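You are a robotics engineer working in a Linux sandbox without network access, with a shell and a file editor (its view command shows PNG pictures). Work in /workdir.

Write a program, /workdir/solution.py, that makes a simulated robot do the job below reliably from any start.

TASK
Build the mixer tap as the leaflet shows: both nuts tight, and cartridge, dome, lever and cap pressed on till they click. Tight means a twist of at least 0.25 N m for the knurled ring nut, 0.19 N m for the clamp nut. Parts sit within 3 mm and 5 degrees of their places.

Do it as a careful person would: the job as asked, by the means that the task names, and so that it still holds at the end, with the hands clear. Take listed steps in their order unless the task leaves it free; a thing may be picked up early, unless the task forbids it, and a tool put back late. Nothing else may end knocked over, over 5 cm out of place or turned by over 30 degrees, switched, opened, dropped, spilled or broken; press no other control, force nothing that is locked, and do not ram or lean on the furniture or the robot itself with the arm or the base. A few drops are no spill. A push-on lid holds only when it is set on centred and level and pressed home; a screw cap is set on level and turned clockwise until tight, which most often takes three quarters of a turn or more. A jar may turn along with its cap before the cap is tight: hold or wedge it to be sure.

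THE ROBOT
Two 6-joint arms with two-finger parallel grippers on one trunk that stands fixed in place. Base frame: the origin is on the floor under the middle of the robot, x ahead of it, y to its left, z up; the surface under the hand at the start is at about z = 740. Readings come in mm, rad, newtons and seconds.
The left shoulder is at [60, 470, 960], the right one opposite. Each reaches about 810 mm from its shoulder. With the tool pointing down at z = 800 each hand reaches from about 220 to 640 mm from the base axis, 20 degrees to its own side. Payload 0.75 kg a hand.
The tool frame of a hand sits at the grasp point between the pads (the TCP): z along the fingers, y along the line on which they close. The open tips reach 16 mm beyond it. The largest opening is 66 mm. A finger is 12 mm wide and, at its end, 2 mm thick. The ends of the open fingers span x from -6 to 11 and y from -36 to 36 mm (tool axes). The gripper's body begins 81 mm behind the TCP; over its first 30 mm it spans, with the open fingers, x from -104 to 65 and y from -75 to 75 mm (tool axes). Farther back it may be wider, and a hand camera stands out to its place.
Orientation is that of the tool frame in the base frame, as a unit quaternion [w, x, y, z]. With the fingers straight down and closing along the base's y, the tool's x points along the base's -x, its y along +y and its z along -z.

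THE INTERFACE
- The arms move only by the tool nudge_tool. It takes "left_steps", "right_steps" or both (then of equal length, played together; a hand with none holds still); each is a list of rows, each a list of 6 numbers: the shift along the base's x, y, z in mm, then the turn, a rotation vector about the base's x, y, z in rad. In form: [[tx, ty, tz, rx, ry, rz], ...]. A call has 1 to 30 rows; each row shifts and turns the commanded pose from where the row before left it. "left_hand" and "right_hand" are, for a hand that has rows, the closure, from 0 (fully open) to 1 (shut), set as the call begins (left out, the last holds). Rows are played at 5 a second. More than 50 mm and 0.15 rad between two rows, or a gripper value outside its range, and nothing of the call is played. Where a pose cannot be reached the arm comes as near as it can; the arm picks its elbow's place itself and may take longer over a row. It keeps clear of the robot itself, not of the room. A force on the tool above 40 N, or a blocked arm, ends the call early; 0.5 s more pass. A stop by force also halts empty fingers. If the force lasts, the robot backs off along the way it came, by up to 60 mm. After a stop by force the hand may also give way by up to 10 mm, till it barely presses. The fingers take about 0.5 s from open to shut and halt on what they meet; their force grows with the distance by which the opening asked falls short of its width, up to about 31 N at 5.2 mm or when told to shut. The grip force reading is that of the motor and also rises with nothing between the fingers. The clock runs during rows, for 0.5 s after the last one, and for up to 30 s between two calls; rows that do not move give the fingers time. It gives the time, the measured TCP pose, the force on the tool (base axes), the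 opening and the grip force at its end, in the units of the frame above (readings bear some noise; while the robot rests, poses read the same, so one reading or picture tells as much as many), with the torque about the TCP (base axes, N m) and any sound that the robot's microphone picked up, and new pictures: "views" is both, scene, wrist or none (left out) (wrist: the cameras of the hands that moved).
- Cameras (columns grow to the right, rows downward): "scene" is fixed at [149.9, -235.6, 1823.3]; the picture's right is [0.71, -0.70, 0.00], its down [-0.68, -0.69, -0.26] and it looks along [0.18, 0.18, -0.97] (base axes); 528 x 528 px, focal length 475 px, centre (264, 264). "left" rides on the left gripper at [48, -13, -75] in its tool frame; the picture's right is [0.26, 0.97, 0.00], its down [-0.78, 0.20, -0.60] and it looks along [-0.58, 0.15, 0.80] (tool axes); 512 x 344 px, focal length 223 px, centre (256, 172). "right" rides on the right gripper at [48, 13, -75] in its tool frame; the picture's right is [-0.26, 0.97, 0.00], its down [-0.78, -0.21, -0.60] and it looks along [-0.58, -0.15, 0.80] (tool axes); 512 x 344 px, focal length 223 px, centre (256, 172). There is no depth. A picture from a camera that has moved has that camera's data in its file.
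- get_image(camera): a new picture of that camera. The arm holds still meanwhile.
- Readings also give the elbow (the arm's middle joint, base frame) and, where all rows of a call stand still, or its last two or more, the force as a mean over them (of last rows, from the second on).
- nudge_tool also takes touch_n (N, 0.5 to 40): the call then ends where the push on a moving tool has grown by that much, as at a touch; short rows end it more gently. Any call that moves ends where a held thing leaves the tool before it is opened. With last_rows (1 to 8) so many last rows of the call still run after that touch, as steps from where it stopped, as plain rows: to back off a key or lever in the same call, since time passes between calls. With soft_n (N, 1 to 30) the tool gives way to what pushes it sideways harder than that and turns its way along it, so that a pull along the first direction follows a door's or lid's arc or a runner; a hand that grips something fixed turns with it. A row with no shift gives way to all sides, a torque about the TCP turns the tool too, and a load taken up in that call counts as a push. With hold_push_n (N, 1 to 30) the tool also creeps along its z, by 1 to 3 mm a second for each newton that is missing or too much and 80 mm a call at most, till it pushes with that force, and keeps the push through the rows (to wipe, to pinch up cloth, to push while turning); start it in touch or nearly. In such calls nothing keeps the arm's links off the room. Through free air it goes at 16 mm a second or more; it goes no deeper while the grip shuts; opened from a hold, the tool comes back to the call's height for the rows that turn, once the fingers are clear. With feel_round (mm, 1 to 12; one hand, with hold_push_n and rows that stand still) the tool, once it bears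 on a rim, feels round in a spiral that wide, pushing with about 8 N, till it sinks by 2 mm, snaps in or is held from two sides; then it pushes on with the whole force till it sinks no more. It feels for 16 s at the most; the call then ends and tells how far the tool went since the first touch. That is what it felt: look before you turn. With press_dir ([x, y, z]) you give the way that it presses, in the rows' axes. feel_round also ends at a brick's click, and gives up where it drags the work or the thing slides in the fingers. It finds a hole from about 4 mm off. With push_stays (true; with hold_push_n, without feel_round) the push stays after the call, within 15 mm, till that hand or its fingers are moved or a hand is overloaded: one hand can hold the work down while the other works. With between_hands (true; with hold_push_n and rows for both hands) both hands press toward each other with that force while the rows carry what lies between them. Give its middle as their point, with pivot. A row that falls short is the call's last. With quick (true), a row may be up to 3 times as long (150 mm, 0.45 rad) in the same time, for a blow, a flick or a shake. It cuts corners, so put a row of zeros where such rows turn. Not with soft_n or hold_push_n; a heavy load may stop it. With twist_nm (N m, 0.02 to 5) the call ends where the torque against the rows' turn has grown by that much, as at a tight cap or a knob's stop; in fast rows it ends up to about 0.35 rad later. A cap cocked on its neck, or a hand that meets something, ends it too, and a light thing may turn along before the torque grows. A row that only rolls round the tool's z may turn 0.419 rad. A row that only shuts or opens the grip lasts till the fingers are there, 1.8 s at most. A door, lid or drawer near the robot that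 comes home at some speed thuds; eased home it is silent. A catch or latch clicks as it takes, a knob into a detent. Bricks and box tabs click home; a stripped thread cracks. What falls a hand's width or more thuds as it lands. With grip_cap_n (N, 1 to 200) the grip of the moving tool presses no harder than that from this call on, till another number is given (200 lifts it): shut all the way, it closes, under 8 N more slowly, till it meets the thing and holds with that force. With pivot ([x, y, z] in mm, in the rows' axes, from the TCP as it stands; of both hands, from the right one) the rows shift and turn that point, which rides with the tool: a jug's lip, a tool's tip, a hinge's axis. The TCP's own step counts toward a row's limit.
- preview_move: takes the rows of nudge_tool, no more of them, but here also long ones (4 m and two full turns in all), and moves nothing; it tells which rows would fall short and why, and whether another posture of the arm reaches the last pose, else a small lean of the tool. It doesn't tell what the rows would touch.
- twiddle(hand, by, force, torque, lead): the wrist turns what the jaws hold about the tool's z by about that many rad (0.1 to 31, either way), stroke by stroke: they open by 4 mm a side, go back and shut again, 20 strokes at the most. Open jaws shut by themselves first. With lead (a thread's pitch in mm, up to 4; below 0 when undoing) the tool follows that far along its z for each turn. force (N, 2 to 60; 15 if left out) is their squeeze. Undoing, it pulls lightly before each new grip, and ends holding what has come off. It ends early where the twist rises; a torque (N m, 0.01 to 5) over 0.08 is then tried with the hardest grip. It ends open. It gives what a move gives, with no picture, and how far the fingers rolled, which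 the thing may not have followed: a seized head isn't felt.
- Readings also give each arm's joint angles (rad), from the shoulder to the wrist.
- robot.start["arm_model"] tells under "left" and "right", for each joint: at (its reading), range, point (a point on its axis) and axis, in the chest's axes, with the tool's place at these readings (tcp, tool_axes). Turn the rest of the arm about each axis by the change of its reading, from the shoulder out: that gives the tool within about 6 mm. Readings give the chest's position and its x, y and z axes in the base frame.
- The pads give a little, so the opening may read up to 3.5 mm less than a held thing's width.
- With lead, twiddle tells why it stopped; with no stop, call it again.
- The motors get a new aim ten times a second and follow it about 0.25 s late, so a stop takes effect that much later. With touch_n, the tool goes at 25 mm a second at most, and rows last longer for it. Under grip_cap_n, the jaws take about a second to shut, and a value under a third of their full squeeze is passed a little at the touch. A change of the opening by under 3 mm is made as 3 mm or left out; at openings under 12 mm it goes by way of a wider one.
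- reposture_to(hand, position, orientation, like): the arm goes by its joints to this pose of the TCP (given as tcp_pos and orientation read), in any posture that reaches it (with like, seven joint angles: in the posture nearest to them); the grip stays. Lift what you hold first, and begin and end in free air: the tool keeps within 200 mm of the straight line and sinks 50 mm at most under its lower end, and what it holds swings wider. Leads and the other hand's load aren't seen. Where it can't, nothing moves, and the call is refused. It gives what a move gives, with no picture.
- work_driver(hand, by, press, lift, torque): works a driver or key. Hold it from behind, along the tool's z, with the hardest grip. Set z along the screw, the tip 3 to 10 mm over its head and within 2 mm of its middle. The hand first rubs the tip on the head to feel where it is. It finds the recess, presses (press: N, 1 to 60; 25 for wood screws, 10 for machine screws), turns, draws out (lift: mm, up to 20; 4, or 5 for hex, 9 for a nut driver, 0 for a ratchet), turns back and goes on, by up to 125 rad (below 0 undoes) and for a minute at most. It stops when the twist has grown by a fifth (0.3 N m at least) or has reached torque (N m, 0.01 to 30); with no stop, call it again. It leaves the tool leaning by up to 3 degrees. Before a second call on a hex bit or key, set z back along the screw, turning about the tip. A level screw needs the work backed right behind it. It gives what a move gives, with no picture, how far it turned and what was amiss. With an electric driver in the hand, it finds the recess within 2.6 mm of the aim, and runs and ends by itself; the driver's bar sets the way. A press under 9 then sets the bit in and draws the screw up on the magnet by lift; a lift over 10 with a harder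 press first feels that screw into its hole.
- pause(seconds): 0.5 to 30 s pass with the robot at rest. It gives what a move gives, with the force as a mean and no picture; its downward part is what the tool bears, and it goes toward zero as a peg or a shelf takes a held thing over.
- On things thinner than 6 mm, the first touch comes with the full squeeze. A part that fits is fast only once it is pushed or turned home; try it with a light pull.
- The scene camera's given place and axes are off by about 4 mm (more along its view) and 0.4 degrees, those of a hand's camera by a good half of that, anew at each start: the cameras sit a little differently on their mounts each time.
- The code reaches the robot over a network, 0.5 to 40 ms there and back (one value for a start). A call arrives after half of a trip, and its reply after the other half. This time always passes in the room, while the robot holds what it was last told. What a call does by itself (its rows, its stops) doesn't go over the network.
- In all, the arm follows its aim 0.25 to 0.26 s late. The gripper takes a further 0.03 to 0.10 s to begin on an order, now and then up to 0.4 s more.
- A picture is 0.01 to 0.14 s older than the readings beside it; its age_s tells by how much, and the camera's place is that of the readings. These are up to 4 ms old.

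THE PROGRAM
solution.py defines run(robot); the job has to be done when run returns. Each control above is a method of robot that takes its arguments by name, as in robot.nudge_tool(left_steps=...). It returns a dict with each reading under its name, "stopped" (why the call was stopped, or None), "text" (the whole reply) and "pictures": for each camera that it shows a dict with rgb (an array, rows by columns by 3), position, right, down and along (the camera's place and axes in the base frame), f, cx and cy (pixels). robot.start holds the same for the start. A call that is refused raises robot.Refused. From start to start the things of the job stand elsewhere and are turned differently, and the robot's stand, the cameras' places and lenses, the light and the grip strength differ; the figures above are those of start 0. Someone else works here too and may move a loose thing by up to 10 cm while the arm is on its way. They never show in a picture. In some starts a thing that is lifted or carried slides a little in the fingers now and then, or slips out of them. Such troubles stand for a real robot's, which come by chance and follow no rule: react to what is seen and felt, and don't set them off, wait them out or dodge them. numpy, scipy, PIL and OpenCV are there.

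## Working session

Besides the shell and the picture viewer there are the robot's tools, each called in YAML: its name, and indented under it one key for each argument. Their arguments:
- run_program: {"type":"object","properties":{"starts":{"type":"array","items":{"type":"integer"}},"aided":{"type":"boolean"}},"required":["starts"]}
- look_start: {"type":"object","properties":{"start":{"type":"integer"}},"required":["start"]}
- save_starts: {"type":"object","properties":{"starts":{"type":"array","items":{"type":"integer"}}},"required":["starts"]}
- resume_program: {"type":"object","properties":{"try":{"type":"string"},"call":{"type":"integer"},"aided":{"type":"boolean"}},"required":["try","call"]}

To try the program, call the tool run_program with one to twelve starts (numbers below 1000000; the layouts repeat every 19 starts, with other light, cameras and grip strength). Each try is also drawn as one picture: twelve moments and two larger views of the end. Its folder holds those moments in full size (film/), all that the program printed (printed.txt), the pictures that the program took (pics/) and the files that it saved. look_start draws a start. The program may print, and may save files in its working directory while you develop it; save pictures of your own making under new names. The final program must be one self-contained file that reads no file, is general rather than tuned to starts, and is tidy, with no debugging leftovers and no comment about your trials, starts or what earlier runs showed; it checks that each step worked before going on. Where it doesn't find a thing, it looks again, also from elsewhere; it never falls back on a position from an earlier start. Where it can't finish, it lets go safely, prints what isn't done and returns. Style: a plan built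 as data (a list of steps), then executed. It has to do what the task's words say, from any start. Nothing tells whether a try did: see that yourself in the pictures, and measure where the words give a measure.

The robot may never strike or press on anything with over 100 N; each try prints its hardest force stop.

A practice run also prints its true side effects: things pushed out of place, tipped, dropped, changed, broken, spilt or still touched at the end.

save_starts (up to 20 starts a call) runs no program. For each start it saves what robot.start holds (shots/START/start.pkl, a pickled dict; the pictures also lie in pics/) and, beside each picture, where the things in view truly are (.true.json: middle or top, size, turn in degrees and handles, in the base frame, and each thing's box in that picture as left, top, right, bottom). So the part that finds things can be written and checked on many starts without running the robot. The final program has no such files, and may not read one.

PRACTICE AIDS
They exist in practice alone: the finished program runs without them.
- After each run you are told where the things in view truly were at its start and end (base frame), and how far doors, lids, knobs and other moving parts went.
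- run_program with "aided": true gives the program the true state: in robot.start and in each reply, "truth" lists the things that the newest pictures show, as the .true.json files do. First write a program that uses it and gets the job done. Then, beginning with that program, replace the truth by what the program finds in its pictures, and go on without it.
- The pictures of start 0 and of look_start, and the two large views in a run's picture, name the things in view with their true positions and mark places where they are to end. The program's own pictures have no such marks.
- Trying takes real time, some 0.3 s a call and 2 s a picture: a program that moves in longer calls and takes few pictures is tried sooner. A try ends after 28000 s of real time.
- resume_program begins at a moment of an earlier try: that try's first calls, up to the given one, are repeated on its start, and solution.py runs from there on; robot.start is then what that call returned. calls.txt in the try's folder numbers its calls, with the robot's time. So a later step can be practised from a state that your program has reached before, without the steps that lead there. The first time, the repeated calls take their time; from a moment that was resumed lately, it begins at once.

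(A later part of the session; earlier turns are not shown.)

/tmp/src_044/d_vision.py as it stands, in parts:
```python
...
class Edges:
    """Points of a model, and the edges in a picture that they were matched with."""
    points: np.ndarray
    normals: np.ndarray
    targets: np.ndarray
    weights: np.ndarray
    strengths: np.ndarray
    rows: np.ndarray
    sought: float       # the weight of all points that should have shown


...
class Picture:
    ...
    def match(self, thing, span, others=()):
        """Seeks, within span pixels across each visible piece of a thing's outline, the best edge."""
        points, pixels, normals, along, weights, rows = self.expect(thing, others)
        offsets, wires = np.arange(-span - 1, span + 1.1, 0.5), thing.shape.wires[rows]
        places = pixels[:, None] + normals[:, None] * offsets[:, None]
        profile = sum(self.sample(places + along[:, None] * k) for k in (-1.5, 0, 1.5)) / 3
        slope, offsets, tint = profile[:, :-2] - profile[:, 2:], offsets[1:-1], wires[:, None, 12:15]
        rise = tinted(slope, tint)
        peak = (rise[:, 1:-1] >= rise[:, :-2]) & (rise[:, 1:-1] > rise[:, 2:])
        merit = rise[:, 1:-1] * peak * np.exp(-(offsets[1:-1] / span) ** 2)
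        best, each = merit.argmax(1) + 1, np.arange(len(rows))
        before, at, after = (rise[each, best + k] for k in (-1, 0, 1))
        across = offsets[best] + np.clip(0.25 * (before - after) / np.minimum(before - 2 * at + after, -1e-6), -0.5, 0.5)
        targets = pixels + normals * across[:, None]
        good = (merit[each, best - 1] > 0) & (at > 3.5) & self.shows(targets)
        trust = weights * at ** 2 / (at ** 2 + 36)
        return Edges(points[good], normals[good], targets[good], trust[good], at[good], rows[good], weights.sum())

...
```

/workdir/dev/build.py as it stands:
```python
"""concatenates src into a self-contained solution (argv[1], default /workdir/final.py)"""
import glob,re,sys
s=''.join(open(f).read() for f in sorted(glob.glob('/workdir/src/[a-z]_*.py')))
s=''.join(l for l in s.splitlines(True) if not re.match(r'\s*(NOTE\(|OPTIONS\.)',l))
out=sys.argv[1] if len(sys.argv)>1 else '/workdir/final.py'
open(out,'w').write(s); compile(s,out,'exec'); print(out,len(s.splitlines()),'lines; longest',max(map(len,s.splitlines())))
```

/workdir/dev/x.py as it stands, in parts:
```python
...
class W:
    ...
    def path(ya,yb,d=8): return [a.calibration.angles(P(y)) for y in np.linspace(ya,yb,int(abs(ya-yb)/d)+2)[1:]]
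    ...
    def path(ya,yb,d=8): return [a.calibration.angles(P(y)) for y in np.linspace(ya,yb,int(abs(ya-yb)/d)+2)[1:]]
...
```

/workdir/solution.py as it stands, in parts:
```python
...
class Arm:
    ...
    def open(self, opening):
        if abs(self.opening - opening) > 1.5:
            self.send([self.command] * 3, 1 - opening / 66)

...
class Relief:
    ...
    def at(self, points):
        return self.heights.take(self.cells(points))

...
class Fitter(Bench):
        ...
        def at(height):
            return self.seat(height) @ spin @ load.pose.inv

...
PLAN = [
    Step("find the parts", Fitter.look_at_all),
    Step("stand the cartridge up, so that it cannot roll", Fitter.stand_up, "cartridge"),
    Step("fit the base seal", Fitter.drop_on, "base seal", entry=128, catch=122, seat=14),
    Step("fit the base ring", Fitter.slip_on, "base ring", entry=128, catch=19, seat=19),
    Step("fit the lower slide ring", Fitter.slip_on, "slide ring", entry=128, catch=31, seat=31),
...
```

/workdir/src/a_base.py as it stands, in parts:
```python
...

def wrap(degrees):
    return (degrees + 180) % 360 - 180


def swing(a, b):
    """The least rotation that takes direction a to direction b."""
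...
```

```bash
cd /workdir; sed -n 171,349p src/k_bench.py; sed -n 1,200p src/l_build.py
```

```text
            thing.pose = right_way_up(seen, picture)
        else:
            self.lose(thing, thing.centre)
        return share > 0.27

    def see_body(self, pictures):
        """Corrects the tap's pose; its yaw only if the plate shows. Returns whether it is still about there."""
        seen, loads = Thing("body", self.body.shape, self.body.pose), [arm.load.thing for arm in self.arms if arm.load]
        outlines = [picture.expect(seen, loads) for picture in pictures]
        plate = sum(weights[norm((points - seen.pose.p)[:, :2]) > 50].sum() for points, *_, weights, _ in outlines)
        share = fit(seen, pictures, (4, 4, 0.01, 0.001, 0.001, 3 if plate > 30 else 0.01), (7, 4, 3, 2), loads)
        NOTE("body", share, "plate", plate, seen.pose.p - self.body.pose.p, bearing(seen.pose.R[:, 0]), pic=(pictures[0], [seen]))
        if share > 0.3:
            self.body.pose = seen.pose
        return share > 0.3

    def find_body(self):
        """Takes a good look at the tap, and seeks it round about if it has moved. Returns the pictures."""
        pictures = []
        for views in (((-40, -10), (40, -10)), ((0, -20), (-80, -10), (80, -10))):
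            pictures += self.look_round(self.body.pose([-30, 0, 0]), views)
            if pictures and self.see_body(pictures):
                return pictures
            seen = Thing("body", self.body.shape, self.body.pose)
            if pictures and seek(seen, pictures, grid(steps(-110, 110, 5), steps(-110, 110, 5), [0]), range(-44, 45, 4), 3.0) > 0.38:
                NOTE("sought body", seen.pose.p - self.body.pose.p, bearing(seen.pose.R[:, 0]), pic=(pictures[0], [seen]))
                self.body.pose = seen.pose
                return pictures
        raise Trouble("the tap is not in sight")

    @staticmethod
    def holds(arm):
        width = arm.load.grasp.pinch.width
        return abs(arm.opening - width) < min(3.5, width * 0.6)

    def see_load(self, arm, picture):
        """Checks that the part is still in the hand, and sees how it sits there."""
        load = arm.load
        if not self.holds(arm):
            raise Trouble(f"the {load.thing.name} has slipped out of the {arm.hand} hand")
        load.thing.pose = picture.tool @ load.pose
        seen = Thing(load.thing.name, load.thing.shape, load.thing.pose)
        share = fit_in_hand(seen, picture, load.grasp.pinch.aside > 0, [self.body])
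        NOTE("load", seen.name, arm.opening, share, (picture.tool.inv @ seen.pose).p - load.pose.p, np.degrees(turn_of(seen.pose.R @ load.thing.pose.R.T)) @ picture.tool.R, pic=(picture, [seen]))
        if share > 0.35:
            load.thing.pose, load.pose = seen.pose, picture.tool.inv @ seen.pose

    # ---- picking up and setting down

    @staticmethod
    def picks(arm, thing, relief, kinds, spare=8):
        """The grasps of these kinds with which an arm can take a part where it lies, each with its cost."""
        if norm(thing.centre - arm.linkage.shoulder) > 830:
            return
        for grasp in (grasp for kind in kinds for grasp in grasps(thing.name)[kind]):
            if thing.pose.R[2] @ grasp.tool.z > -0.55:
                continue
            tool, opening = thing.pose @ grasp.tool, grasp.pinch.opening
            if (arm.spare(tool) > spare and all(clears(relief, backed(tool, back), opening) for back in (0, 20, 42))
                    and clears(relief, backed(tool, 42), 66) and arm.reaches(tool, spare) and arm.reaches(backed(tool, 42), 0)):
                cramped = sum(not clears(relief, tool.shifted(5 * way), opening) for way in (X, -X, Y, -Y))
                roll, stretched = abs(math.degrees(arm.angles(tool)[5])), max(0, 18 - arm.spare(tool)) * 0.8
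                yield 0.5 * slant(tool) + 40 * abs(tool.R[2, 1]) + 3 * cramped + max(0, roll - 60) / 15 + stretched, arm, grasp

    def pick(self, arm, thing, grasp):
        """Takes a part up. Returns False, with the hand empty, if it no longer lies where it did."""
        before, opening = thing.pose, grasp.pinch.opening
        NOTE("pick", arm.hand, thing.name, grasp.kind, thing.centre, "tilt", angle(thing.pose.z, Z), "slant", slant(thing.pose @ grasp.tool))
        arm.open(66)
        self.travel(arm, backed(thing.pose @ grasp.tool, 42))
        if not self.see_again(thing, arm.look()):
            return False
        tool = thing.pose @ grasp.tool
        if thing.pose.gap(before)[0] > 7 or not arm.reaches(tool, -1):
            return False
        arm.open(opening)
        self.approach(arm, tool)
        held, touch = arm.pose.inv @ thing.pose, grasp.tool(Z * TIP)
        NOTE("at", arm.pose.p - tool.p, arm.force)
        arm.shut()
        if thing.name not in POINTED:
            held = held.turned(swing(held.R @ grasp.tool.R[:, 1], Y), held(touch))
        arm.load = Load(thing, grasp, held.shifted(-Y * held(touch)[1]))
        if not self.holds(arm):
            raise Trouble(f"the fingers closed to {arm.opening:.0f} mm on the {thing.name}")
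        twin = TWINS.get(thing.name)
        if twin and abs(arm.opening - PINCHES[twin][0].width) < abs(arm.opening - grasp.pinch.width) - 0.6:
            self.let_go(arm)
            for other in self.loose:
                other.name = TWINS.get(other.name, other.name)
                other.shape = SHAPES[other.name]
            return False
        arm.move(arm.drawn_in(arm.pose.shifted(Z * 24), min(10, arm.spare(tool))), 6)
        return True

    @staticmethod
    def approach(arm, tool):
        tip = Z * TIP
        arm.go(arm.line(backed(tool, 22), 8) + arm.line(backed(tool, 12), 5, backed(tool, 22)))
        arm.settle(backed(tool, 12), 1.0, tip, height=0.15 + slant(tool) / 60)
        arm.move(tool, 4)
        arm.settle(tool, 1.1, tip, 4, height=0.8)
        arm.check_place(tool, 5)

    def set_down(self, arm, planned, rest):
        """Puts the part in the hand down, with the tool about in its planned pose, so that it comes to lie in the pose `rest`."""
        load = arm.load
        thing, release = load.thing, planned @ load.grasp.tool.inv
        NOTE("set down", thing.name, rest.p, "tilt", angle(rest.z, Z), "slant", slant(planned))
        self.travel(arm, arm.drawn_in(planned.shifted(Z * 22)))
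        self.see_load(arm, arm.look())
        tool = release @ load.pose.inv
        if not (arm.reaches(tool, 3) and clears(self.relief(thing), tool.shifted(Z * 3), load.grasp.pinch.opening)):
            tool = planned.shifted(Z * self.ground.lift((planned @ load.pose)(thing.shape.surface(4))))
        arm.move(tool.shifted(Z * 7), 5)
        arm.settle(tool.shifted(Z * 7), 1.5, load.pose.p, 3)
        arm.follow(arm.line(tool.shifted(-Z), 2.5), free=False)
        NOTE("down", (arm.pose @ load.pose).p - release.p, arm.force)
        arm.check_place(tool, 18)
        self.let_go(arm)
        thing.pose = rest.shifted((thing.centre - release(thing.shape.centre)) * [1, 1, 0])
        self.see_again(thing, arm.look())

    @staticmethod
    def let_go(arm, clear=None):
        """Opens the fingers without a push on the part, and draws them back, or to the pose `clear`."""
        load, arm.load = arm.load, None
        arm.relax()
        load.thing.pose = arm.pose @ load.pose
        arm.open(load.grasp.pinch.opening)
        goal = clear or arm.drawn_in(backed(arm.pose, 42))
        if arm.follow(arm.line(goal, 8)):
            arm.move(goal, 8)
        arm.open(66)

    def rests(self, name, stance, relief, room):
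        """The poses in which a part could be set down with room around it."""
        rest, level = stances(name)[stance], np.maximum(widened(relief.heights, room), widened(self.bare.heights, 6))
        level[(level > widened(self.bare.heights, -6)) | (level > BOARD_Z)] = np.nan
        places = self.bare.places[::6, ::6][np.isfinite(level[::6, ::6])]
        for yaw in range(0, 360, 360 if stance == "upright" and name not in POINTED else 15):
            turned = Pose(R=self.board.pose.R @ about(Z, yaw)) @ rest
            under = level.take(relief.cells(turned(SHAPES[name].surface(12)) + places[:, None]))
            for place in places[np.all(under == places[:, 2:], axis=1)]:
                yield turned.shifted(place)

    def ways_down(self, thing, picks, stance, relief, good, rooms=(14, 4, 0), most=2000):
        """Ways to set a part down in a stance, at a place that is `good`, after one of the picks: arm, grasp, tool, pose.

        They come cheapest first, one for each arm and kind of grasp. Of the places with room, `most` are tried.
        """
        best = {(arm, grasp.kind): (cost, grasp) for cost, arm, grasp in sorted(picks, key=lambda pick: -pick[0])}
        inside = cv2.distanceTransform(np.uint8(self.table), cv2.DIST_L2, 3) * Relief.CELL
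        verdict = functools.cache(lambda rest: good(Thing(thing.name, thing.shape, rest)))
        for room in rooms:
            ways = [(arm, variant, *best[arm, variant.kind]) for arm in self.arms for variant in set_down_grasps(thing.name, stance)
                    if (arm, variant.kind) in best]
            rests = list(self.rests(thing.name, stance, relief, room)) if ways else []
            if not rests:
                continue
            rests = [rests[k] for k in np.random.default_rng(0).permutation(len(rests))[:most]]
            origins, axes = np.array([rest.p for rest in rests]), np.array([rest.R for rest in rests])
            centres = origins + axes @ thing.shape.centre
            toll = norm(centres - thing.centre) / 60 + np.interp(inside.take(relief.cells(centres)), (0, 55, 110), (18, 4, 0))
            toll += 9 * ((norm(centres - thing.centre) < 10) & (axes[:, :, 2] @ thing.pose.z > 0.99))
            costs = np.empty((len(ways), len(rests)), np.float32)
            for row, (arm, variant, cost, _) in zip(costs, ways):
                reach = norm(origins + axes @ backed(variant.tool, arm.linkage.hand).p - arm.linkage.shoulder)
                roll = (axes @ variant.tool.R[:, 0] * unit(origins - arm.linkage.shoulder)).sum(1)
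                row[:] = (cost + toll + 0.3 * slant(rests[0] @ variant.tool) + 2 * roll
                          + np.where((reach < arm.linkage.upper + arm.linkage.fore - 20) & (reach > 220), 0, np.inf))
            for index in np.argsort(costs, None)[:min(np.isfinite(costs).sum(), 200000)].tolist():
                (arm, variant, _, grasp), rest = ways[index // len(rests)], rests[index % len(rests)]
                if (arm, grasp.kind) in best and verdict(rest):
                    tool = rest @ variant.tool
                    if all(clears(relief, pose, opening) and arm.reaches(pose)
                           for pose, opening in ((tool, min(66, grasp.pinch.opening + 6)), (backed(tool, 42), 66))):
                        del best[arm, grasp.kind]
                        yield arm, grasp, tool, rest


# ---------------------------------------------------------------- building the tap

@dataclass(eq=False)
class Step:
    """One step of the plan. Heights are those of the part's foot over the body's foot (mm)."""
    title: str
    action: object
    part: str = None
    entry: float = 0    # where it first meets the tap
    catch: float = 0    # how far it goes without force
    seat: float = 0     # where it belongs
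    yaw: float = 0      # how far to the left of the front it is to point (degrees)
    aside: float = 0    # how far beside the tap it is looked at in the hand, if it would not show against it
    remedy: tuple = ()  # the steps to take if it fails, before it is tried again


def assembled(fittings):
    return functools.reduce(lambda tap, step: joined(tap, step.part, step.seat), fittings, SHAPES["body"])


class Fitter(Bench):
    PITCH = 1.5                 # of both nuts' threads (mm)
    ENOUGH, TIGHT = 0.3, 0.45   # the least twist that a nut must be felt to take, and the twist aimed at (N m)
    HOVER = 18                  # how far over the tap a part is brought
    # How choosy to be about a pick, from most to least: slack in its cost, margin to other things, reach to spare.
    DEMANDS = ((11, 4, 8), (50, 4, 8), (50, 1, 1))

    def __init__(self, robot, plan):
        super().__init__(robot)
        self.fittings, self.fitted = [step for step in plan if step.entry], []
        self.finished = assembled(self.fittings)
        self.turned, self.drag, self.leeway = 0, 0.2, 2.0

    def seat(self, height):
        return self.body.pose @ Pose(Z * height)

    def fitting(self, name):
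        return next(step for step in self.fittings if step.part == name)

    def attach(self, step, thing):
        self.loose.remove(thing)
        self.fittings.remove(step)
        self.fitted.append(step)
        self.body.shape = assembled(self.fitted)

    # ---- getting a part to where it can be taken to the tap

    def look_at_all(self, _):
        self.find_board()
        self.survey([step.part for step in self.fittings])

    def mounts(self, step):
        """For each arm and kind of grasp that suits for putting a part on the tap: the cost, and the best grasp of that kind."""
        options = {}
        for arm, (kind, variants) in itertools.product(self.arms, grasps(step.part).items()):
            for grasp in variants if kind[0] == 0 and abs(kind[1]) <= 35 else ():
                high, low = (self.seat(height) @ grasp.tool for height in (step.entry + self.HOVER, max(step.catch, 50)))
                poses = [high, low] + [self.hooked(high)] * (step.action is Fitter.drop_on)
                if arm.spare(high) > 12 and all(map(arm.reaches, poses)) and clears(self.fixed, low, 66):
                    droop = abs(grasp.tool.R[1, 1]) * abs(SHAPES[step.part].centre[0]) / 3
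                    poor_view = max(0, grasp.lean) / 2 + 10 * max(0, -grasp.tool.R[0, 0]) * (step.part == "lever")
                    cost = abs(grasp.lean) + abs(math.degrees(arm.angles(high)[5])) / 30 + droop + poor_view
                    if cost < options.get((arm, kind), [np.inf])[0]:
                        options[arm, kind] = cost, grasp
        if not options:
            raise Trouble("the tap is out of reach")
        return options

    def ready(self, thing, relief, mounts, spare):
        """The picks, with their whole cost, by which a part can go straight from where it stands onto the tap."""
        if angle(thing.pose.z, Z) < 3 or angle(thing.pose.z, Z) < 15 and lies_flat(thing):
            for (arm, kind), (extra, _) in mounts.items():
                for cost, _, grasp in self.picks(arm, thing, relief, [kind], spare):
                    yield cost + extra, arm, grasp

    def later(self, thing, margin):
        """The relief around a part as it will be when the tap is complete."""
        return self.relief(thing, margin).plus([Thing("tap", self.finished, self.body.pose)], margin)

    def shifts(self, thing, stances_, relief, good, margin, spare):
        """Ways to set a part down in one of the stances, at a place that is `good`: part, arm, grasp, tool, pose."""
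        picks = [pick for arm in self.arms for pick in self.picks(arm, thing, self.relief(thing, margin), grasps(thing.name), spare)]
        return ((thing, *way) for stance in stances_ for way in self.ways_down(thing, picks, stance, relief, good))

    def first_shifts(self, thing, relief, good):
        """Ways to begin a series of shifts that brings a part to a `good` place, those of the shortest series first."""
        every = [(0, arm, variants[0]) for arm in self.arms for variants in grasps(thing.name).values()]
        tilt, stances_ = angle(thing.pose.z, Z), ["upright"]
        for _ in range(3):
            useful = {(arm, grasp.kind) for stance in stances_
                      for arm, grasp, *_ in self.ways_down(thing, every, stance, relief, good, rooms=[2], most=250)}
            stances_ = list(stances(thing.name))[:1 if tilt < 15 else 4 if tilt > 120 else 2 + (thing.name in POINTED)]
            stances_ = [stance for stance in stances_ if thing.name not in RINGS or "on its" not in stance]     # a ring would roll

            def good(there, useful=useful):
                return any(any(self.picks(arm, there, relief, [kind], 18)) for arm, kind in useful)

            for _, margin, spare in self.DEMANDS[1:]:
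                yield from self.shifts(thing, stances_, relief, good, margin, spare)

    def moves(self, step, things, around):
        """What could be done next for a step, best first: part, arm, grasp and, unless it is ready, how to set it down."""
        options = self.mounts(step)
        least = max(17, min(cost for cost, _ in options.values()))
        for caution in (5, 0):
            reliefs = {thing: around(thing, 7 - caution).widened(caution) for thing in things}
            for slack, margin, spare in self.DEMANDS:
                mounts = {key: option for key, option in options.items() if option[0] < least + slack}
                picks = [(*pick, thing) for thing in things for pick in self.ready(thing, around(thing, margin), mounts, spare)]
                yield from ((thing, arm, grasp) for _, arm, grasp, thing in sorted(picks, key=lambda pick: pick[0]))
                aims = {thing: lambda there, relief=relief: any(self.ready(there, relief, mounts, 18)) for thing, relief in reliefs.items()}
                for thing in things:
                    yield from self.shifts(thing, ["upright"], reliefs[thing], aims[thing], margin, spare)
            for thing in things:
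                yield from self.first_shifts(thing, reliefs[thing], aims[thing])

    def prepare(self, step, around):
        """Shifts a part till it is ready to be fitted, given the relief `around` it. Returns the pick: arm, part, grasp."""
        for _ in range(8):
            things = [thing for thing in self.loose if thing.name == step.part] or self.search(step.part)
            if not things:
                raise Trouble(f"the {step.part} is not in sight")
            if not (move := next(self.moves(step, things, around), None)):
                self.lose(things[0], things[0].centre)
                raise Trouble(f"there is no way to take hold of the {step.part}")
            thing, arm, grasp, *way_down = move
            if not way_down:
                return arm, thing, grasp
            if self.pick(arm, thing, grasp):
                self.set_down(arm, *way_down)
        raise Trouble(f"the {step.part} could not be set ready")

    def stand_up(self, step):
        if any(thing.name == step.part and angle(thing.pose.z, Z) > 10 for thing in self.loose):
            self.prepare(self.fitting(step.part), self.later)

    def make_room(self, step):
        """Moves the parts that the spout would put out of reach."""
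        way = Relief(self.board.pose).plus([Thing(step.part, SHAPES[step.part], self.seat(0))], 75)
        for thing in list(self.loose):
            if thing.name != step.part and way.at(thing.centre) > TABLE_Z:
                self.prepare(self.fitting(thing.name), self.later)

    # ---- looking at what is on the tap

    def find_on_tap(self, step, pictures, least):
        """Seeks a part anywhere along the tap, level or askew. Returns its pose in the body's frame, or None."""
        shape, options = SHAPES[step.part], []
        tap = Thing("body", assembled(other for other in self.fitted if other.part != step.part), self.body.pose)
        if step.part in POINTED:
            turns = [about(Z, yaw) for yaw in sorted(np.arange(-180, 180, 2.5), key=abs)]
        else:
            turns = [np.eye(3)] + [about(about(Z, yaw) @ X, tilt) for yaw in range(0, 360, 30) for tilt in (14, 28)]
        heights = np.arange(step.seat, max(step.entry + 9, step.seat + 1), 2.5)
        poses = [self.seat(height) @ Pose(R[:, 2] * [7, 7, 0], R) for height in heights for R in turns]
        for k in [0, *np.argsort(-sharpness(shape, poses, pictures, 2.0))[:5]]:
            thing, level = Thing(step.part, shape, poses[k]), not k or step.part in POINTED
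            share = fit(thing, pictures, (1, 1, 1, 1, 1, 5) if level else (2, 2, 2, 4, 4, 4), (5, 4, 3, 2), [tap])
            options.append((share + 0.08 * (not k), thing))
        share, thing = max(options, key=lambda option: option[0])
        NOTE("on tap?", step.part, share, self.body.pose.inv(thing.pose.p), angle(thing.pose.z, Z), bearing((self.body.pose.inv @ thing.pose).R[:, 0]), pic=(pictures[0], [thing, tap]))
        return self.body.pose.inv @ thing.pose if share > least else None

    def fell_on(self, step):
        """Whether a part that left the fingers over the tap has slid to its place. If it hangs higher, it counts as loose."""
        place = self.last_seen.get(step.part)
        if place is None or norm((place - self.body.pose.p)[:2]) > 60:
            return False
        least = 0.5 if step.part in COLOURS else 0.4 if step.part in POINTED else 0.25
        if least < 0.3 and self.search(step.part):      # a chrome ring hardly shows on the tap: first rule out the bench
            return False
        pose = self.find_on_tap(step, self.find_body(), least)
        if pose is None:
            return False
        self.last_seen.pop(step.part, None)
        self.loose.append(Thing(step.part, SHAPES[step.part], self.body.pose @ pose))
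        if step.action is not Fitter.drop_on and (pose.p[2] > step.catch + 3.5 or angle(pose.z, Z) > 8):
            return False
        self.attach(step, self.loose[-1])
        return True

    # ---- putting a part on

    def bring(self, step):
        """Fetches a part and holds it over the tap. Returns the arm, and the tool's pose for each height of the part."""
        for _ in range(4):
            arm, thing, grasp = self.prepare(step, self.relief)
            if self.pick(arm, thing, grasp):
                break
        else:
            raise Trouble(f"the {step.part} could not be picked up")
        load = arm.load
        spin = self.mounts(step)[arm, grasp.kind][1].tool @ grasp.tool.inv

        def at(height):
            return self.seat(height) @ spin @ load.pose.inv

        aside = Y * math.copysign(step.aside, arm.linkage.shoulder[1])
```

```bash
cd /workdir; sed -n 201,582p src/l_build.py
```

```text
        for again in (False, True):
            self.travel(arm, arm.drawn_in(at(step.entry + self.HOVER).shifted(aside), 3))
            picture = arm.look()
            self.see_load(arm, picture)
            if self.see_body([picture]) or again:
                break
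            self.find_body()
        if not arm.reaches(at(step.entry + 7), 1):
            raise Trouble(f"the {step.part} sits askew in the fingers")
        arm.move(at(step.entry + 7), 5)
        arm.settle(at(step.entry + 7), 0.7, load.pose.p, height=0.25)
        NOTE("over", arm.hand, grasp.kind, slant(arm.pose), where(self, arm))
        return arm, at

    def height(self, arm):
        """Of the foot of the part in the hand."""
        if not self.holds(arm):
            raise Trouble(f"the {arm.load.thing.name} has slipped out of the {arm.hand} hand")
        return self.body.pose.inv(arm.pose(arm.load.pose.p))[2]

    @staticmethod
    def bear_down(arm, goal, force, tip):
        command = arm.bearing_on(goal, -Z * force, tip)
        arm.send(list(np.linspace(arm.command, command, 4)[1:]) + [command] * 2)

    def lead_down(self, arm, at, goal):
        """Lowers the part in the hand onto the tap; where it catches, bears on it and feels round. Returns the height reached."""
        tip = arm.load.pose.p
        while self.height(arm) > goal + 2.5 and not self.clicked:
            before = self.height(arm)
            arm.follow(arm.line(at(max(goal - 2, before - 11)), 3), free=False)
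            NOTE("lower", where(self, arm), arm.force)
            if before - 4 > self.height(arm) > max(goal + 2.5, before - 6.5) and not self.clicked:
                arm.wiggle(1, 2.5, tip)     # a ring that hangs on one side must come free before it tips in the fingers
                NOTE("early wiggle", where(self, arm), arm.force)
            for force, first, last in ((9, 1, 3), (12, 2, 4), (15, 3, 6), (20, 1, 4)):
                if self.height(arm) < max(goal + 2.5, before - 4) or self.clicked:
                    break
                self.bear_down(arm, at(self.height(arm)), force, tip)
                if self.height(arm) > max(goal + 2.5, before - 4) and not self.clicked:
                    arm.wiggle(first, last, tip)
                NOTE("wiggle", force, where(self, arm), arm.force)
            if self.height(arm) > max(goal + 2.5, before - 4):
                break
        return self.height(arm)

    def leave_on(self, arm, step):
        """Lets go of a part on the tap and lifts the hand clear of it."""
        thing, rise = arm.load.thing, step.entry + self.HOVER - self.height(arm)
        self.let_go(arm, arm.drawn_in(arm.pose.shifted(Z * rise), 3))
        return thing

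    def outward(self, tool):
        """The way from the tap's axis to a tool that holds a ring by its wall."""
        return tool.R[:, 1] * np.sign((tool.p - self.body.pose.p) @ tool.R[:, 1])

    def hooked(self, tool, tip=10):
        """That tool, tipped so that the ring's far side hangs low."""
        return tool.turned(about(np.cross(self.outward(tool), Z), tip), tool(Z * TIP)).shifted(self.outward(tool) * 1.2)

    def drop_on(self, step):
        """The soft seal is held by its wall, hooked over the tube and let fall; the next ring takes it along if it hangs."""
        arm, at = self.bring(step)
        thing, aside = arm.load.thing, self.outward(at(0)) * 3
        tip = next((tip for tip in range(10, 0, -2) if arm.reaches(self.hooked(at(step.entry + 13), tip), 4)), 0)
        high, low = (self.hooked(at(height), tip) for height in (step.entry + 13, step.catch))
        arm.move(high, 4)
        arm.settle(high, 0.7, arm.load.pose.p, height=0.25)
        arm.follow(arm.line(low, 2.5), free=False)
        NOTE("hooked", where(self, arm), arm.force)
        arm.load = None
        self.lose(thing, self.body.pose.p)
        arm.follow(arm.line(low.shifted(aside), 2), free=False, closure=1 - 11 / 66)
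        arm.send([arm.command] * 2)
        arm.follow(arm.line(high.shifted(aside + Z * 5), 5))
        arm.open(66)
        if not self.fell_on(step):
            raise Trouble("the seal has fallen off the tap")

    def slip_on(self, step):
        """Leads a part down as far as the hand can follow, and lets it slide the rest."""
        arm, at = self.bring(step)
        relief = self.fixed.plus([self.body])
        goal = next((height for height in np.arange(step.catch, step.entry + 9)
                     if clears(relief, at(height).shifted(Z * 1.5), arm.load.grasp.pinch.opening)), None)
        if goal is None:
            raise Trouble(f"the {step.part} sits askew in the fingers")
        if self.lead_down(arm, at, goal) > goal + 3:
            raise Trouble(f"the {step.part} does not go on")
        self.attach(step, self.leave_on(arm, step))

    def heading(self, step):
        """How far to the left of the front the spout or the lever points."""
        pictures = self.find_body()
        pose = (self.find_on_tap(step, pictures, 0.38)
                or self.find_on_tap(step, pictures + self.look_round(self.body.pose([-90, 0, 0])), 0.3))
        if pose is None:
            raise Trouble(f"the {step.part} is not seen on the tap")
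        return bearing(pose.R[:, 0])

    def check_heading(self, step):
        if abs(self.heading(step)) > self.leeway:
            self.leeway += 0.8
            raise Trouble(f"the {step.part} has turned along with its nut")

    def point(self, step):
        """Swivels the spout or the lever, by its far end, till it points to the front."""
        for leeway in (0.8, 1.1, 1.5, 2):
            yaw = self.heading(step)
            if abs(yaw - step.yaw) < leeway:
                return
            tools = [self.seat(step.seat) @ Pose(R=about(Z, k)) @ HANDLES[step.part] for k in steps(yaw, step.yaw, 2)]
            arm = self.nearest(tools[0].p)
            if not all(arm.reaches(tool, 3) for tool in tools):
                raise Trouble(f"the {step.part} points out of reach")
            self.travel(arm, arm.drawn_in(backed(tools[0], 42)))
            self.approach(arm, tools[0])
            arm.shut()
            arm.follow([arm.angles(tool) for tool in tools], free=False)
            arm.settle(tools[-1], 1.0, Z * 8, 3, height=0.1)
            NOTE("pointed", arm.opening, arm.pose.p - tools[-1].p, arm.force)
            self.back_off(arm)
        raise Trouble(f"the {step.part} does not stay pointing to the front")

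    @staticmethod
    def back_off(arm):
        arm.relax()
        arm.open(66)
        arm.move(arm.drawn_in(arm.pose.shifted(Z * 50), 3), 8)

    # ---- the parts that click

    @property
    def clicked(self):
        return any(arm.clicked for arm in self.arms)

    def press_on(self, step):
        """Leads a part on and presses it, through the grip, till it clicks."""
        arm, at = self.bring(step)
        if self.lead_down(arm, at, step.catch) > step.catch + 4 and not self.clicked:
            raise Trouble(f"the {step.part} does not go on")
        for force in range(8, 33, 6):
            if not self.clicked:
                self.bear_down(arm, at(max(self.height(arm) - 1, step.seat)), force, arm.load.pose.p)
                NOTE("press", force, where(self, arm), arm.force)
        self.attach(step, self.leave_on(arm, step))

    def press_home(self, step):
        """If a part has not clicked yet, presses on its top with the finger tips."""
        if self.clicked:
            return
        if step.part in POINTED:
            self.point(step)
        else:
            self.find_body()
        top, arm = TOPS[step.part], self.nearest(self.body.pose.p)
        tools = (Pose(self.seat(step.seat).p) @ top.tool(arm.azimuth(self.body.pose.p), lean) for lean in range(0, 60, 5))
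        if not (tool := next((tool for tool in tools if arm.reaches(tool.shifted(Z * 30), 10)), None)):
            raise Trouble("the tap is out of reach")
        self.travel(arm, tool.shifted(Z * 30))
        arm.open(top.width)
        self.approach(arm, tool.shifted(Z * (step.catch - step.seat + 3)))
        for force in range(12, 37, 6):
            if not self.clicked:
                self.bear_down(arm, tool, force, Z * TIP)
                NOTE("top press", force, arm.pose.p - tool.p, arm.force)
        arm.relax()
        arm.move(tool.shifted(Z * 30), 8)
        arm.open(66)
        if not self.clicked:
            raise Trouble(f"the {step.part} does not click")

    # ---- the nuts

    def start_nut(self, step):
        """Sets a nut on its thread and, bearing on it, gives it a first turn."""
        arm, at = self.bring(step)
        if self.lead_down(arm, at, step.catch) > step.catch + 8:
            raise Trouble(f"the {step.part} does not go on")
        turns = self.turns(arm, at(step.catch - 3), range(0, -181, -6))
        if turns:
            arm.follow([arm.angles(pose) for pose in turns], free=False, twist_nm=0.35)
        NOTE("started", len(turns) * 6, where(self, arm), arm.force)
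        if self.height(arm) > step.catch + 3.5:
            raise Trouble(f"the {step.part} does not reach its thread")
        self.attach(step, self.leave_on(arm, step))
        self.turned = len(turns) * 6

    def turns(self, arm, tool, degrees, spare=10):
        """A tool's pose turned about the tap by each of the angles, for as long as the arm can follow."""
        poses = []
        for pose in (tool.turned(about(Z, k), self.body.pose.p) for k in degrees):
            jump = poses and abs(arm.angles(pose) - arm.angles(poses[-1])).max() > 1
            if jump or not (arm.reaches(pose, spare) and clears(self.fixed, pose, 66)):
                break
            poses.append(pose)
        return poses

    def stroke(self, step, arm):
        """The tool's poses, 6 degrees apart, for a long clockwise stroke on a nut. A nearly straight arm is less exact."""
        height, options = max(step.seat, step.catch - self.turned / 360 * self.PITCH), []
        for lean, spare in itertools.product(range(0, 36, 5), (19, 10)):
            tool = Pose(self.seat(height + 1.5).p) @ PINCHES[step.part][0].tool(arm.azimuth(self.body.pose.p), lean)
            poses = self.turns(arm, tool, range(0, 145, 6), spare)[::-1] + self.turns(arm, tool, range(0, -145, -6), spare)[1:]
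            options.append(((len(poses) > 4) * (min(len(poses), 19) - lean / 8 + spare), poses))
        poses = max(options, key=lambda option: option[0])[1]
        if len(poses) < 5:
            raise Trouble("the tap is out of reach")
        return poses

    def reach_for_nut(self, step):
        """Brings an open hand down round a nut. Returns the arm."""
        self.find_body()
        arm = self.nearest(self.body.pose.p)
        poses = self.stroke(step, arm)
        self.travel(arm, arm.drawn_in(poses[len(poses) // 2].shifted(Z * 50)))
        self.see_body([arm.look()])
        poses = self.stroke(step, arm)
        self.approach(arm, poses[len(poses) // 2])
        return arm

    @staticmethod
    def grip_nut(step, arm, poses):
        """Swings the open hand back to the start of a stroke, and shuts it. Returns the stroke's angles."""
        now = min(range(len(poses)), key=lambda k: poses[k].gap(arm.pose)[1])
        arm.go([arm.angles(pose) for pose in poses[now::-2] + poses[:1]])
        arm.settle(poses[0], 0.9, Z * 12, 7, height=0.6)
        arm.check_place(poses[0], 3.5)
        arm.shut()
        if abs(arm.opening - PINCHES[step.part][0].width) > 3.5:
            raise Trouble(f"the fingers closed to {arm.opening:.0f} mm on the {step.part}")
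        return [arm.angles(pose) for pose in poses]

    def tighten(self, step):
        """Turns a nut stroke by stroke till it is tight."""
        arm, expected = self.reach_for_nut(step), (step.catch - step.seat) / self.PITCH * 360
        while self.turned < 2 * expected:
            if self.turn_nut(arm, self.grip_nut(step, arm, self.stroke(step, arm))):
                self.back_off(arm)
                if self.turned < 0.55 * expected:
                    raise Trouble(f"the {step.part} jams on its thread")
                return
            arm.relax()
            arm.open(66)
            self.see_body([arm.look()])
        raise Trouble(f"the {step.part} does not get tight")

    def slacken(self, step):
        arm = self.reach_for_nut(step)
        path = self.grip_nut(step, arm, self.stroke(step, arm)[::-1])[:10]
        arm.follow(path, free=False)
        self.turned -= 6 * len(path)
        self.back_off(arm)

    def twist(self, arm):
        """The twist on a nut, from the torque reading and from how far the springy wrist lags."""
        lag = (arm.command - arm.q - arm.play.lead(arm.q, 1))[5]
        return (arm.torque[2] - self.drag + lag * Play.STIFFNESS[5] / 1000 / -arm.pose.z[2]) / 2

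    def turn_nut(self, arm, path):
        """Turns the nut in the fingers along a path; from where it resists, in half steps. Returns whether it is tight."""
        path = [q for a, b in zip(path, path[1:]) for q in (a, (a + b) / 2)] + path[-1:]
        k, last, twists = 0, len(path) - 1, [0]
        while k < last and max(twists) < self.ENOUGH:
            if arm.follow(path[:k:-2][::-1], free=False, twist_nm=0.25):
                k, twists = max(k, min(range(last + 1), key=lambda k: abs(path[k][5] - arm.q[5]))), [0]
                while k < last and len(twists) < 7 and max(twists) < self.TIGHT:
                    k += 1
                    arm.follow([path[k]] * 3, free=False)
                    twists.append(self.twist(arm))
                    NOTE("careful", self.turned + k * 3, "twist", twists[-1], arm.torque[2], arm.force)
            else:
                k, self.drag = last, np.clip(arm.torque[2], 0.1, 0.3)
                NOTE("turn", self.turned + k * 3, "slant", slant(arm.pose), "twist", self.twist(arm), arm.torque[2], arm.force)
        self.turned += 3 * k
        return max(twists) >= self.ENOUGH

    # ---- the run of a step, mishaps, and the end

    def do(self, step, again):
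        if again:
            self.recover()
        if step.entry:
            if not again:
                self.turned = 0
                for arm in self.arms:
                    arm.clicked = False
            if self.fell_on(step):
                return
        step.action(self, step)

    def recover(self):
        """Frees the hands: puts down what they hold, and draws them back."""
        for arm in self.arms:
            arm.relax()
            if arm.load and self.holds(arm):
                self.put_aside(arm)
                continue
            if arm.load:
                self.lose(arm.load.thing, arm.pose.p)
                arm.load = None
            arm.open(min(66, arm.opening + 12))
            if arm.pose.p[2] < 950:
                arm.follow(arm.line(arm.drawn_in(arm.pose.shifted(Z * 45), 3), 8))
            arm.open(66)

    def put_aside(self, arm):
        thing = arm.load.thing
        thing.pose = arm.pose @ arm.load.pose
        for stance in stances(thing.name):
            for _, _, tool, rest in self.ways_down(thing, [(0, arm, arm.load.grasp)], stance, self.relief(thing, 7), lambda there: True):
                return self.set_down(arm, tool, rest)
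        raise Trouble(f"there is no room for the {thing.name}")

    def stand_back(self, _):
        for arm in self.arms:
            self.park(arm)


# ---------------------------------------------------------------- the plan

TIGHTEN_RING_NUT = Step("tighten the ring nut", Fitter.tighten, "ring nut", catch=105.5, seat=101)
POINT_SPOUT_AGAIN = (
    Step("slacken the ring nut", Fitter.slacken, "ring nut", catch=105.5, seat=101),
    Step("point the spout to the front", Fitter.point, "spout", seat=38, yaw=1),
    TIGHTEN_RING_NUT)
PLAN = [
    Step("find the parts", Fitter.look_at_all),
    Step("stand the cartridge up, so that it cannot roll", Fitter.stand_up, "cartridge"),
    Step("fit the base seal", Fitter.drop_on, "base seal", entry=128, catch=122, seat=14),
    Step("fit the base ring", Fitter.slip_on, "base ring", entry=128, catch=19, seat=19),
    Step("fit the lower slide ring", Fitter.slip_on, "slide ring", entry=128, catch=31, seat=31),
    Step("make room for the spout", Fitter.make_room, "spout"),
    Step("fit the spout", Fitter.slip_on, "spout", entry=128, catch=38, seat=38),
    Step("fit the upper slide ring", Fitter.slip_on, "slide ring", entry=128, catch=94, seat=94),
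    Step("start the ring nut", Fitter.start_nut, "ring nut", entry=128, catch=105.5, seat=101),
    Step("point the spout to the front", Fitter.point, "spout", seat=38, yaw=2.6),     # the nut drags it back
    TIGHTEN_RING_NUT,
    Step("check the spout's heading", Fitter.check_heading, "spout", seat=38, remedy=POINT_SPOUT_AGAIN),
    Step("set the cartridge in", Fitter.press_on, "cartridge", entry=128, catch=107.5, seat=97.3),
    Step("click the cartridge home", Fitter.press_home, "cartridge", catch=107.5, seat=97.3),
    Step("start the clamp nut", Fitter.start_nut, "clamp nut", entry=166, catch=120.5, seat=116),
    Step("tighten the clamp nut", Fitter.tighten, "clamp nut", catch=120.5, seat=116),
    Step("fit the limiter ring", Fitter.slip_on, "limiter ring", entry=166, catch=137, seat=137),
    Step("set the dome on", Fitter.press_on, "dome", entry=166, catch=115, seat=114),
    Step("click the dome home", Fitter.press_home, "dome", catch=115, seat=114),
    Step("set the lever on", Fitter.press_on, "lever", entry=166, catch=153.3, seat=152),
    Step("click the lever home", Fitter.press_home, "lever", catch=153.3, seat=152),
    Step("set the cap on", Fitter.press_on, "cap", entry=179, catch=175, seat=174, aside=45),
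    Step("click the cap home", Fitter.press_home, "cap", catch=175, seat=174),
    Step("take the hands away", Fitter.stand_back),
]
GIVE_UP = Step("free the hands", Fitter.stand_back)
ATTEMPTS = 6


def attempt(fitter, step, first=0):
    """Tries a step a few times. Returns whether it worked."""
    for count in range(first, ATTEMPTS):
        try:
            fitter.do(step, again=count > 0)
            return True
        except (Trouble, ValueError) as trouble:    # or a fit had nothing to go on
            print(f"{step.title}: {trouble}")
            NOTE("TROUBLE", trouble)
        if not all(attempt(fitter, other) for other in step.remedy):
            break
    return False


def carry_out(fitter, plan):
    for number, step in enumerate(plan):
        NOTE("STEP", step.title, mark=(fitter, PLAN.index(step)))
        if not attempt(fitter, step):
            attempt(fitter, GIVE_UP, first=1)
            print("not done:", "; ".join(step.title for step in plan[number:]))
            return
    print("the tap is built")


def run(robot):
    carry_out(Fitter(robot, PLAN), PLAN)
```

```bash
cd /workdir; python3 - <<'E'
import re
p='src/a_base.py'; s=open(p).read()
s='''"""Builds the mixer tap of the leaflet with a two-armed robot.

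The job is the list PLAN at the end of this file; `run` carries it out step by step.
The parts are found by fitting their outlines to the hand cameras' pictures, and the same pictures of the board
calibrate the soft arms. A part that lies badly is first set down anew. Each step is checked by sight, grip width,
height, twist or sound, and tried again if it has failed.
"""
'''+s
s=s.replace('''def wrap(degrees):
    return (degrees + 180) % 360 - 180


''','')
open(p,'w').write(s)
p='src/d_vision.py'; s=open(p).read()
s=s.replace("    strengths: np.ndarray\n","").replace("trust[good], at[good], rows[good]","trust[good], rows[good]")
open(p,'w').write(s)
E
grep -n "\.rows\b" src/*.py dev/*.py | head; grep -n "Edges(" src/*.py; python3 dev/build.py /workdir/solution.py; python3 -m pyflakes solution.py 2>&1 | head; head -20 solution.py
```

```text
dev/ba.py:68:                        if len(e.rows)<4: continue
dev/ba.py:72:                        W=t.shape.wires[e.rows]; wo=t.shape.wire_of[e.rows]; fl=W[:,16]==FLANK; ii=np.arange(len(r))
src/d_vision.py:111:        return Edges(points[good], normals[good], targets[good], trust[good], rows[good], weights.sum())
/workdir/solution.py 2322 lines; longest 140
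python3.13: No module named pyflakes
"""Builds the mixer tap of the leaflet with a two-armed robot.

The job is the list PLAN at the end of this file; `run` carries it out step by step.
The parts are found by fitting their outlines to the hand cameras' pictures, and the same pictures of the board
calibrate the soft arms. A part that lies badly is first set down anew. Each step is checked by sight, grip width,
height, twist or sound, and tried again if it has failed.
"""
import functools
import itertools
import math
import re
from dataclasses import dataclass

import cv2
import numpy as np
from scipy.spatial.transform import Rotation

X, Y, Z = np.eye(3)
DOWN = np.diag([-1.0, 1.0, -1.0])   # fingers straight down, closing along the base's y
HANDS = ("left", "right")
```

```bash
cd /workdir; python3 - <<'E'
p='src/d_vision.py'; s=open(p).read()
s=s.replace("    rows: np.ndarray\n","").replace("trust[good], rows[good], weights","trust[good], weights")
open(p,'w').write(s)
E
python3 dev/build.py /workdir/solution.py; python3 - <<'E'
import ast,re,collections
s=open('/workdir/solution.py').read()
t=ast.parse(s)
words=collections.Counter(re.findall(r'[A-Za-z_][A-Za-z_0-9]*',s))
for n in ast.walk(t):
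    if isinstance(n,(ast.FunctionDef,ast.ClassDef)) and words[n.name]<2: print('def',n.name)
    if isinstance(n,ast.Name) and isinstance(n.ctx,ast.Store) and words[n.id]<2: print('name',n.id,n.lineno)
# unused locals
for f in ast.walk(t):
    if isinstance(f,ast.FunctionDef):
        st={n.id for n in ast.walk(f) if isinstance(n,ast.Name) and isinstance(n.ctx,ast.Store)}
        ld={n.id for n in ast.walk(f) if isinstance(n,ast.Name) and isinstance(n.ctx,ast.Load)}
        un=st-ld-{'_'}
        ar={a.arg for a in f.args.args}-ld-{'self','_'}
        if un or ar: print(f.name,un,ar)
E
grep -n "NOTE\|OPTIONS\|truth\|open(\"" solution.py; cd /tmp && python3 -c "
import sys; sys.path.insert(0,'/workdir'); import solution; print(len(solution.PLAN))"
```

```text
/workdir/solution.py 2321 lines; longest 140
def __call__
def __matmul__
24
```

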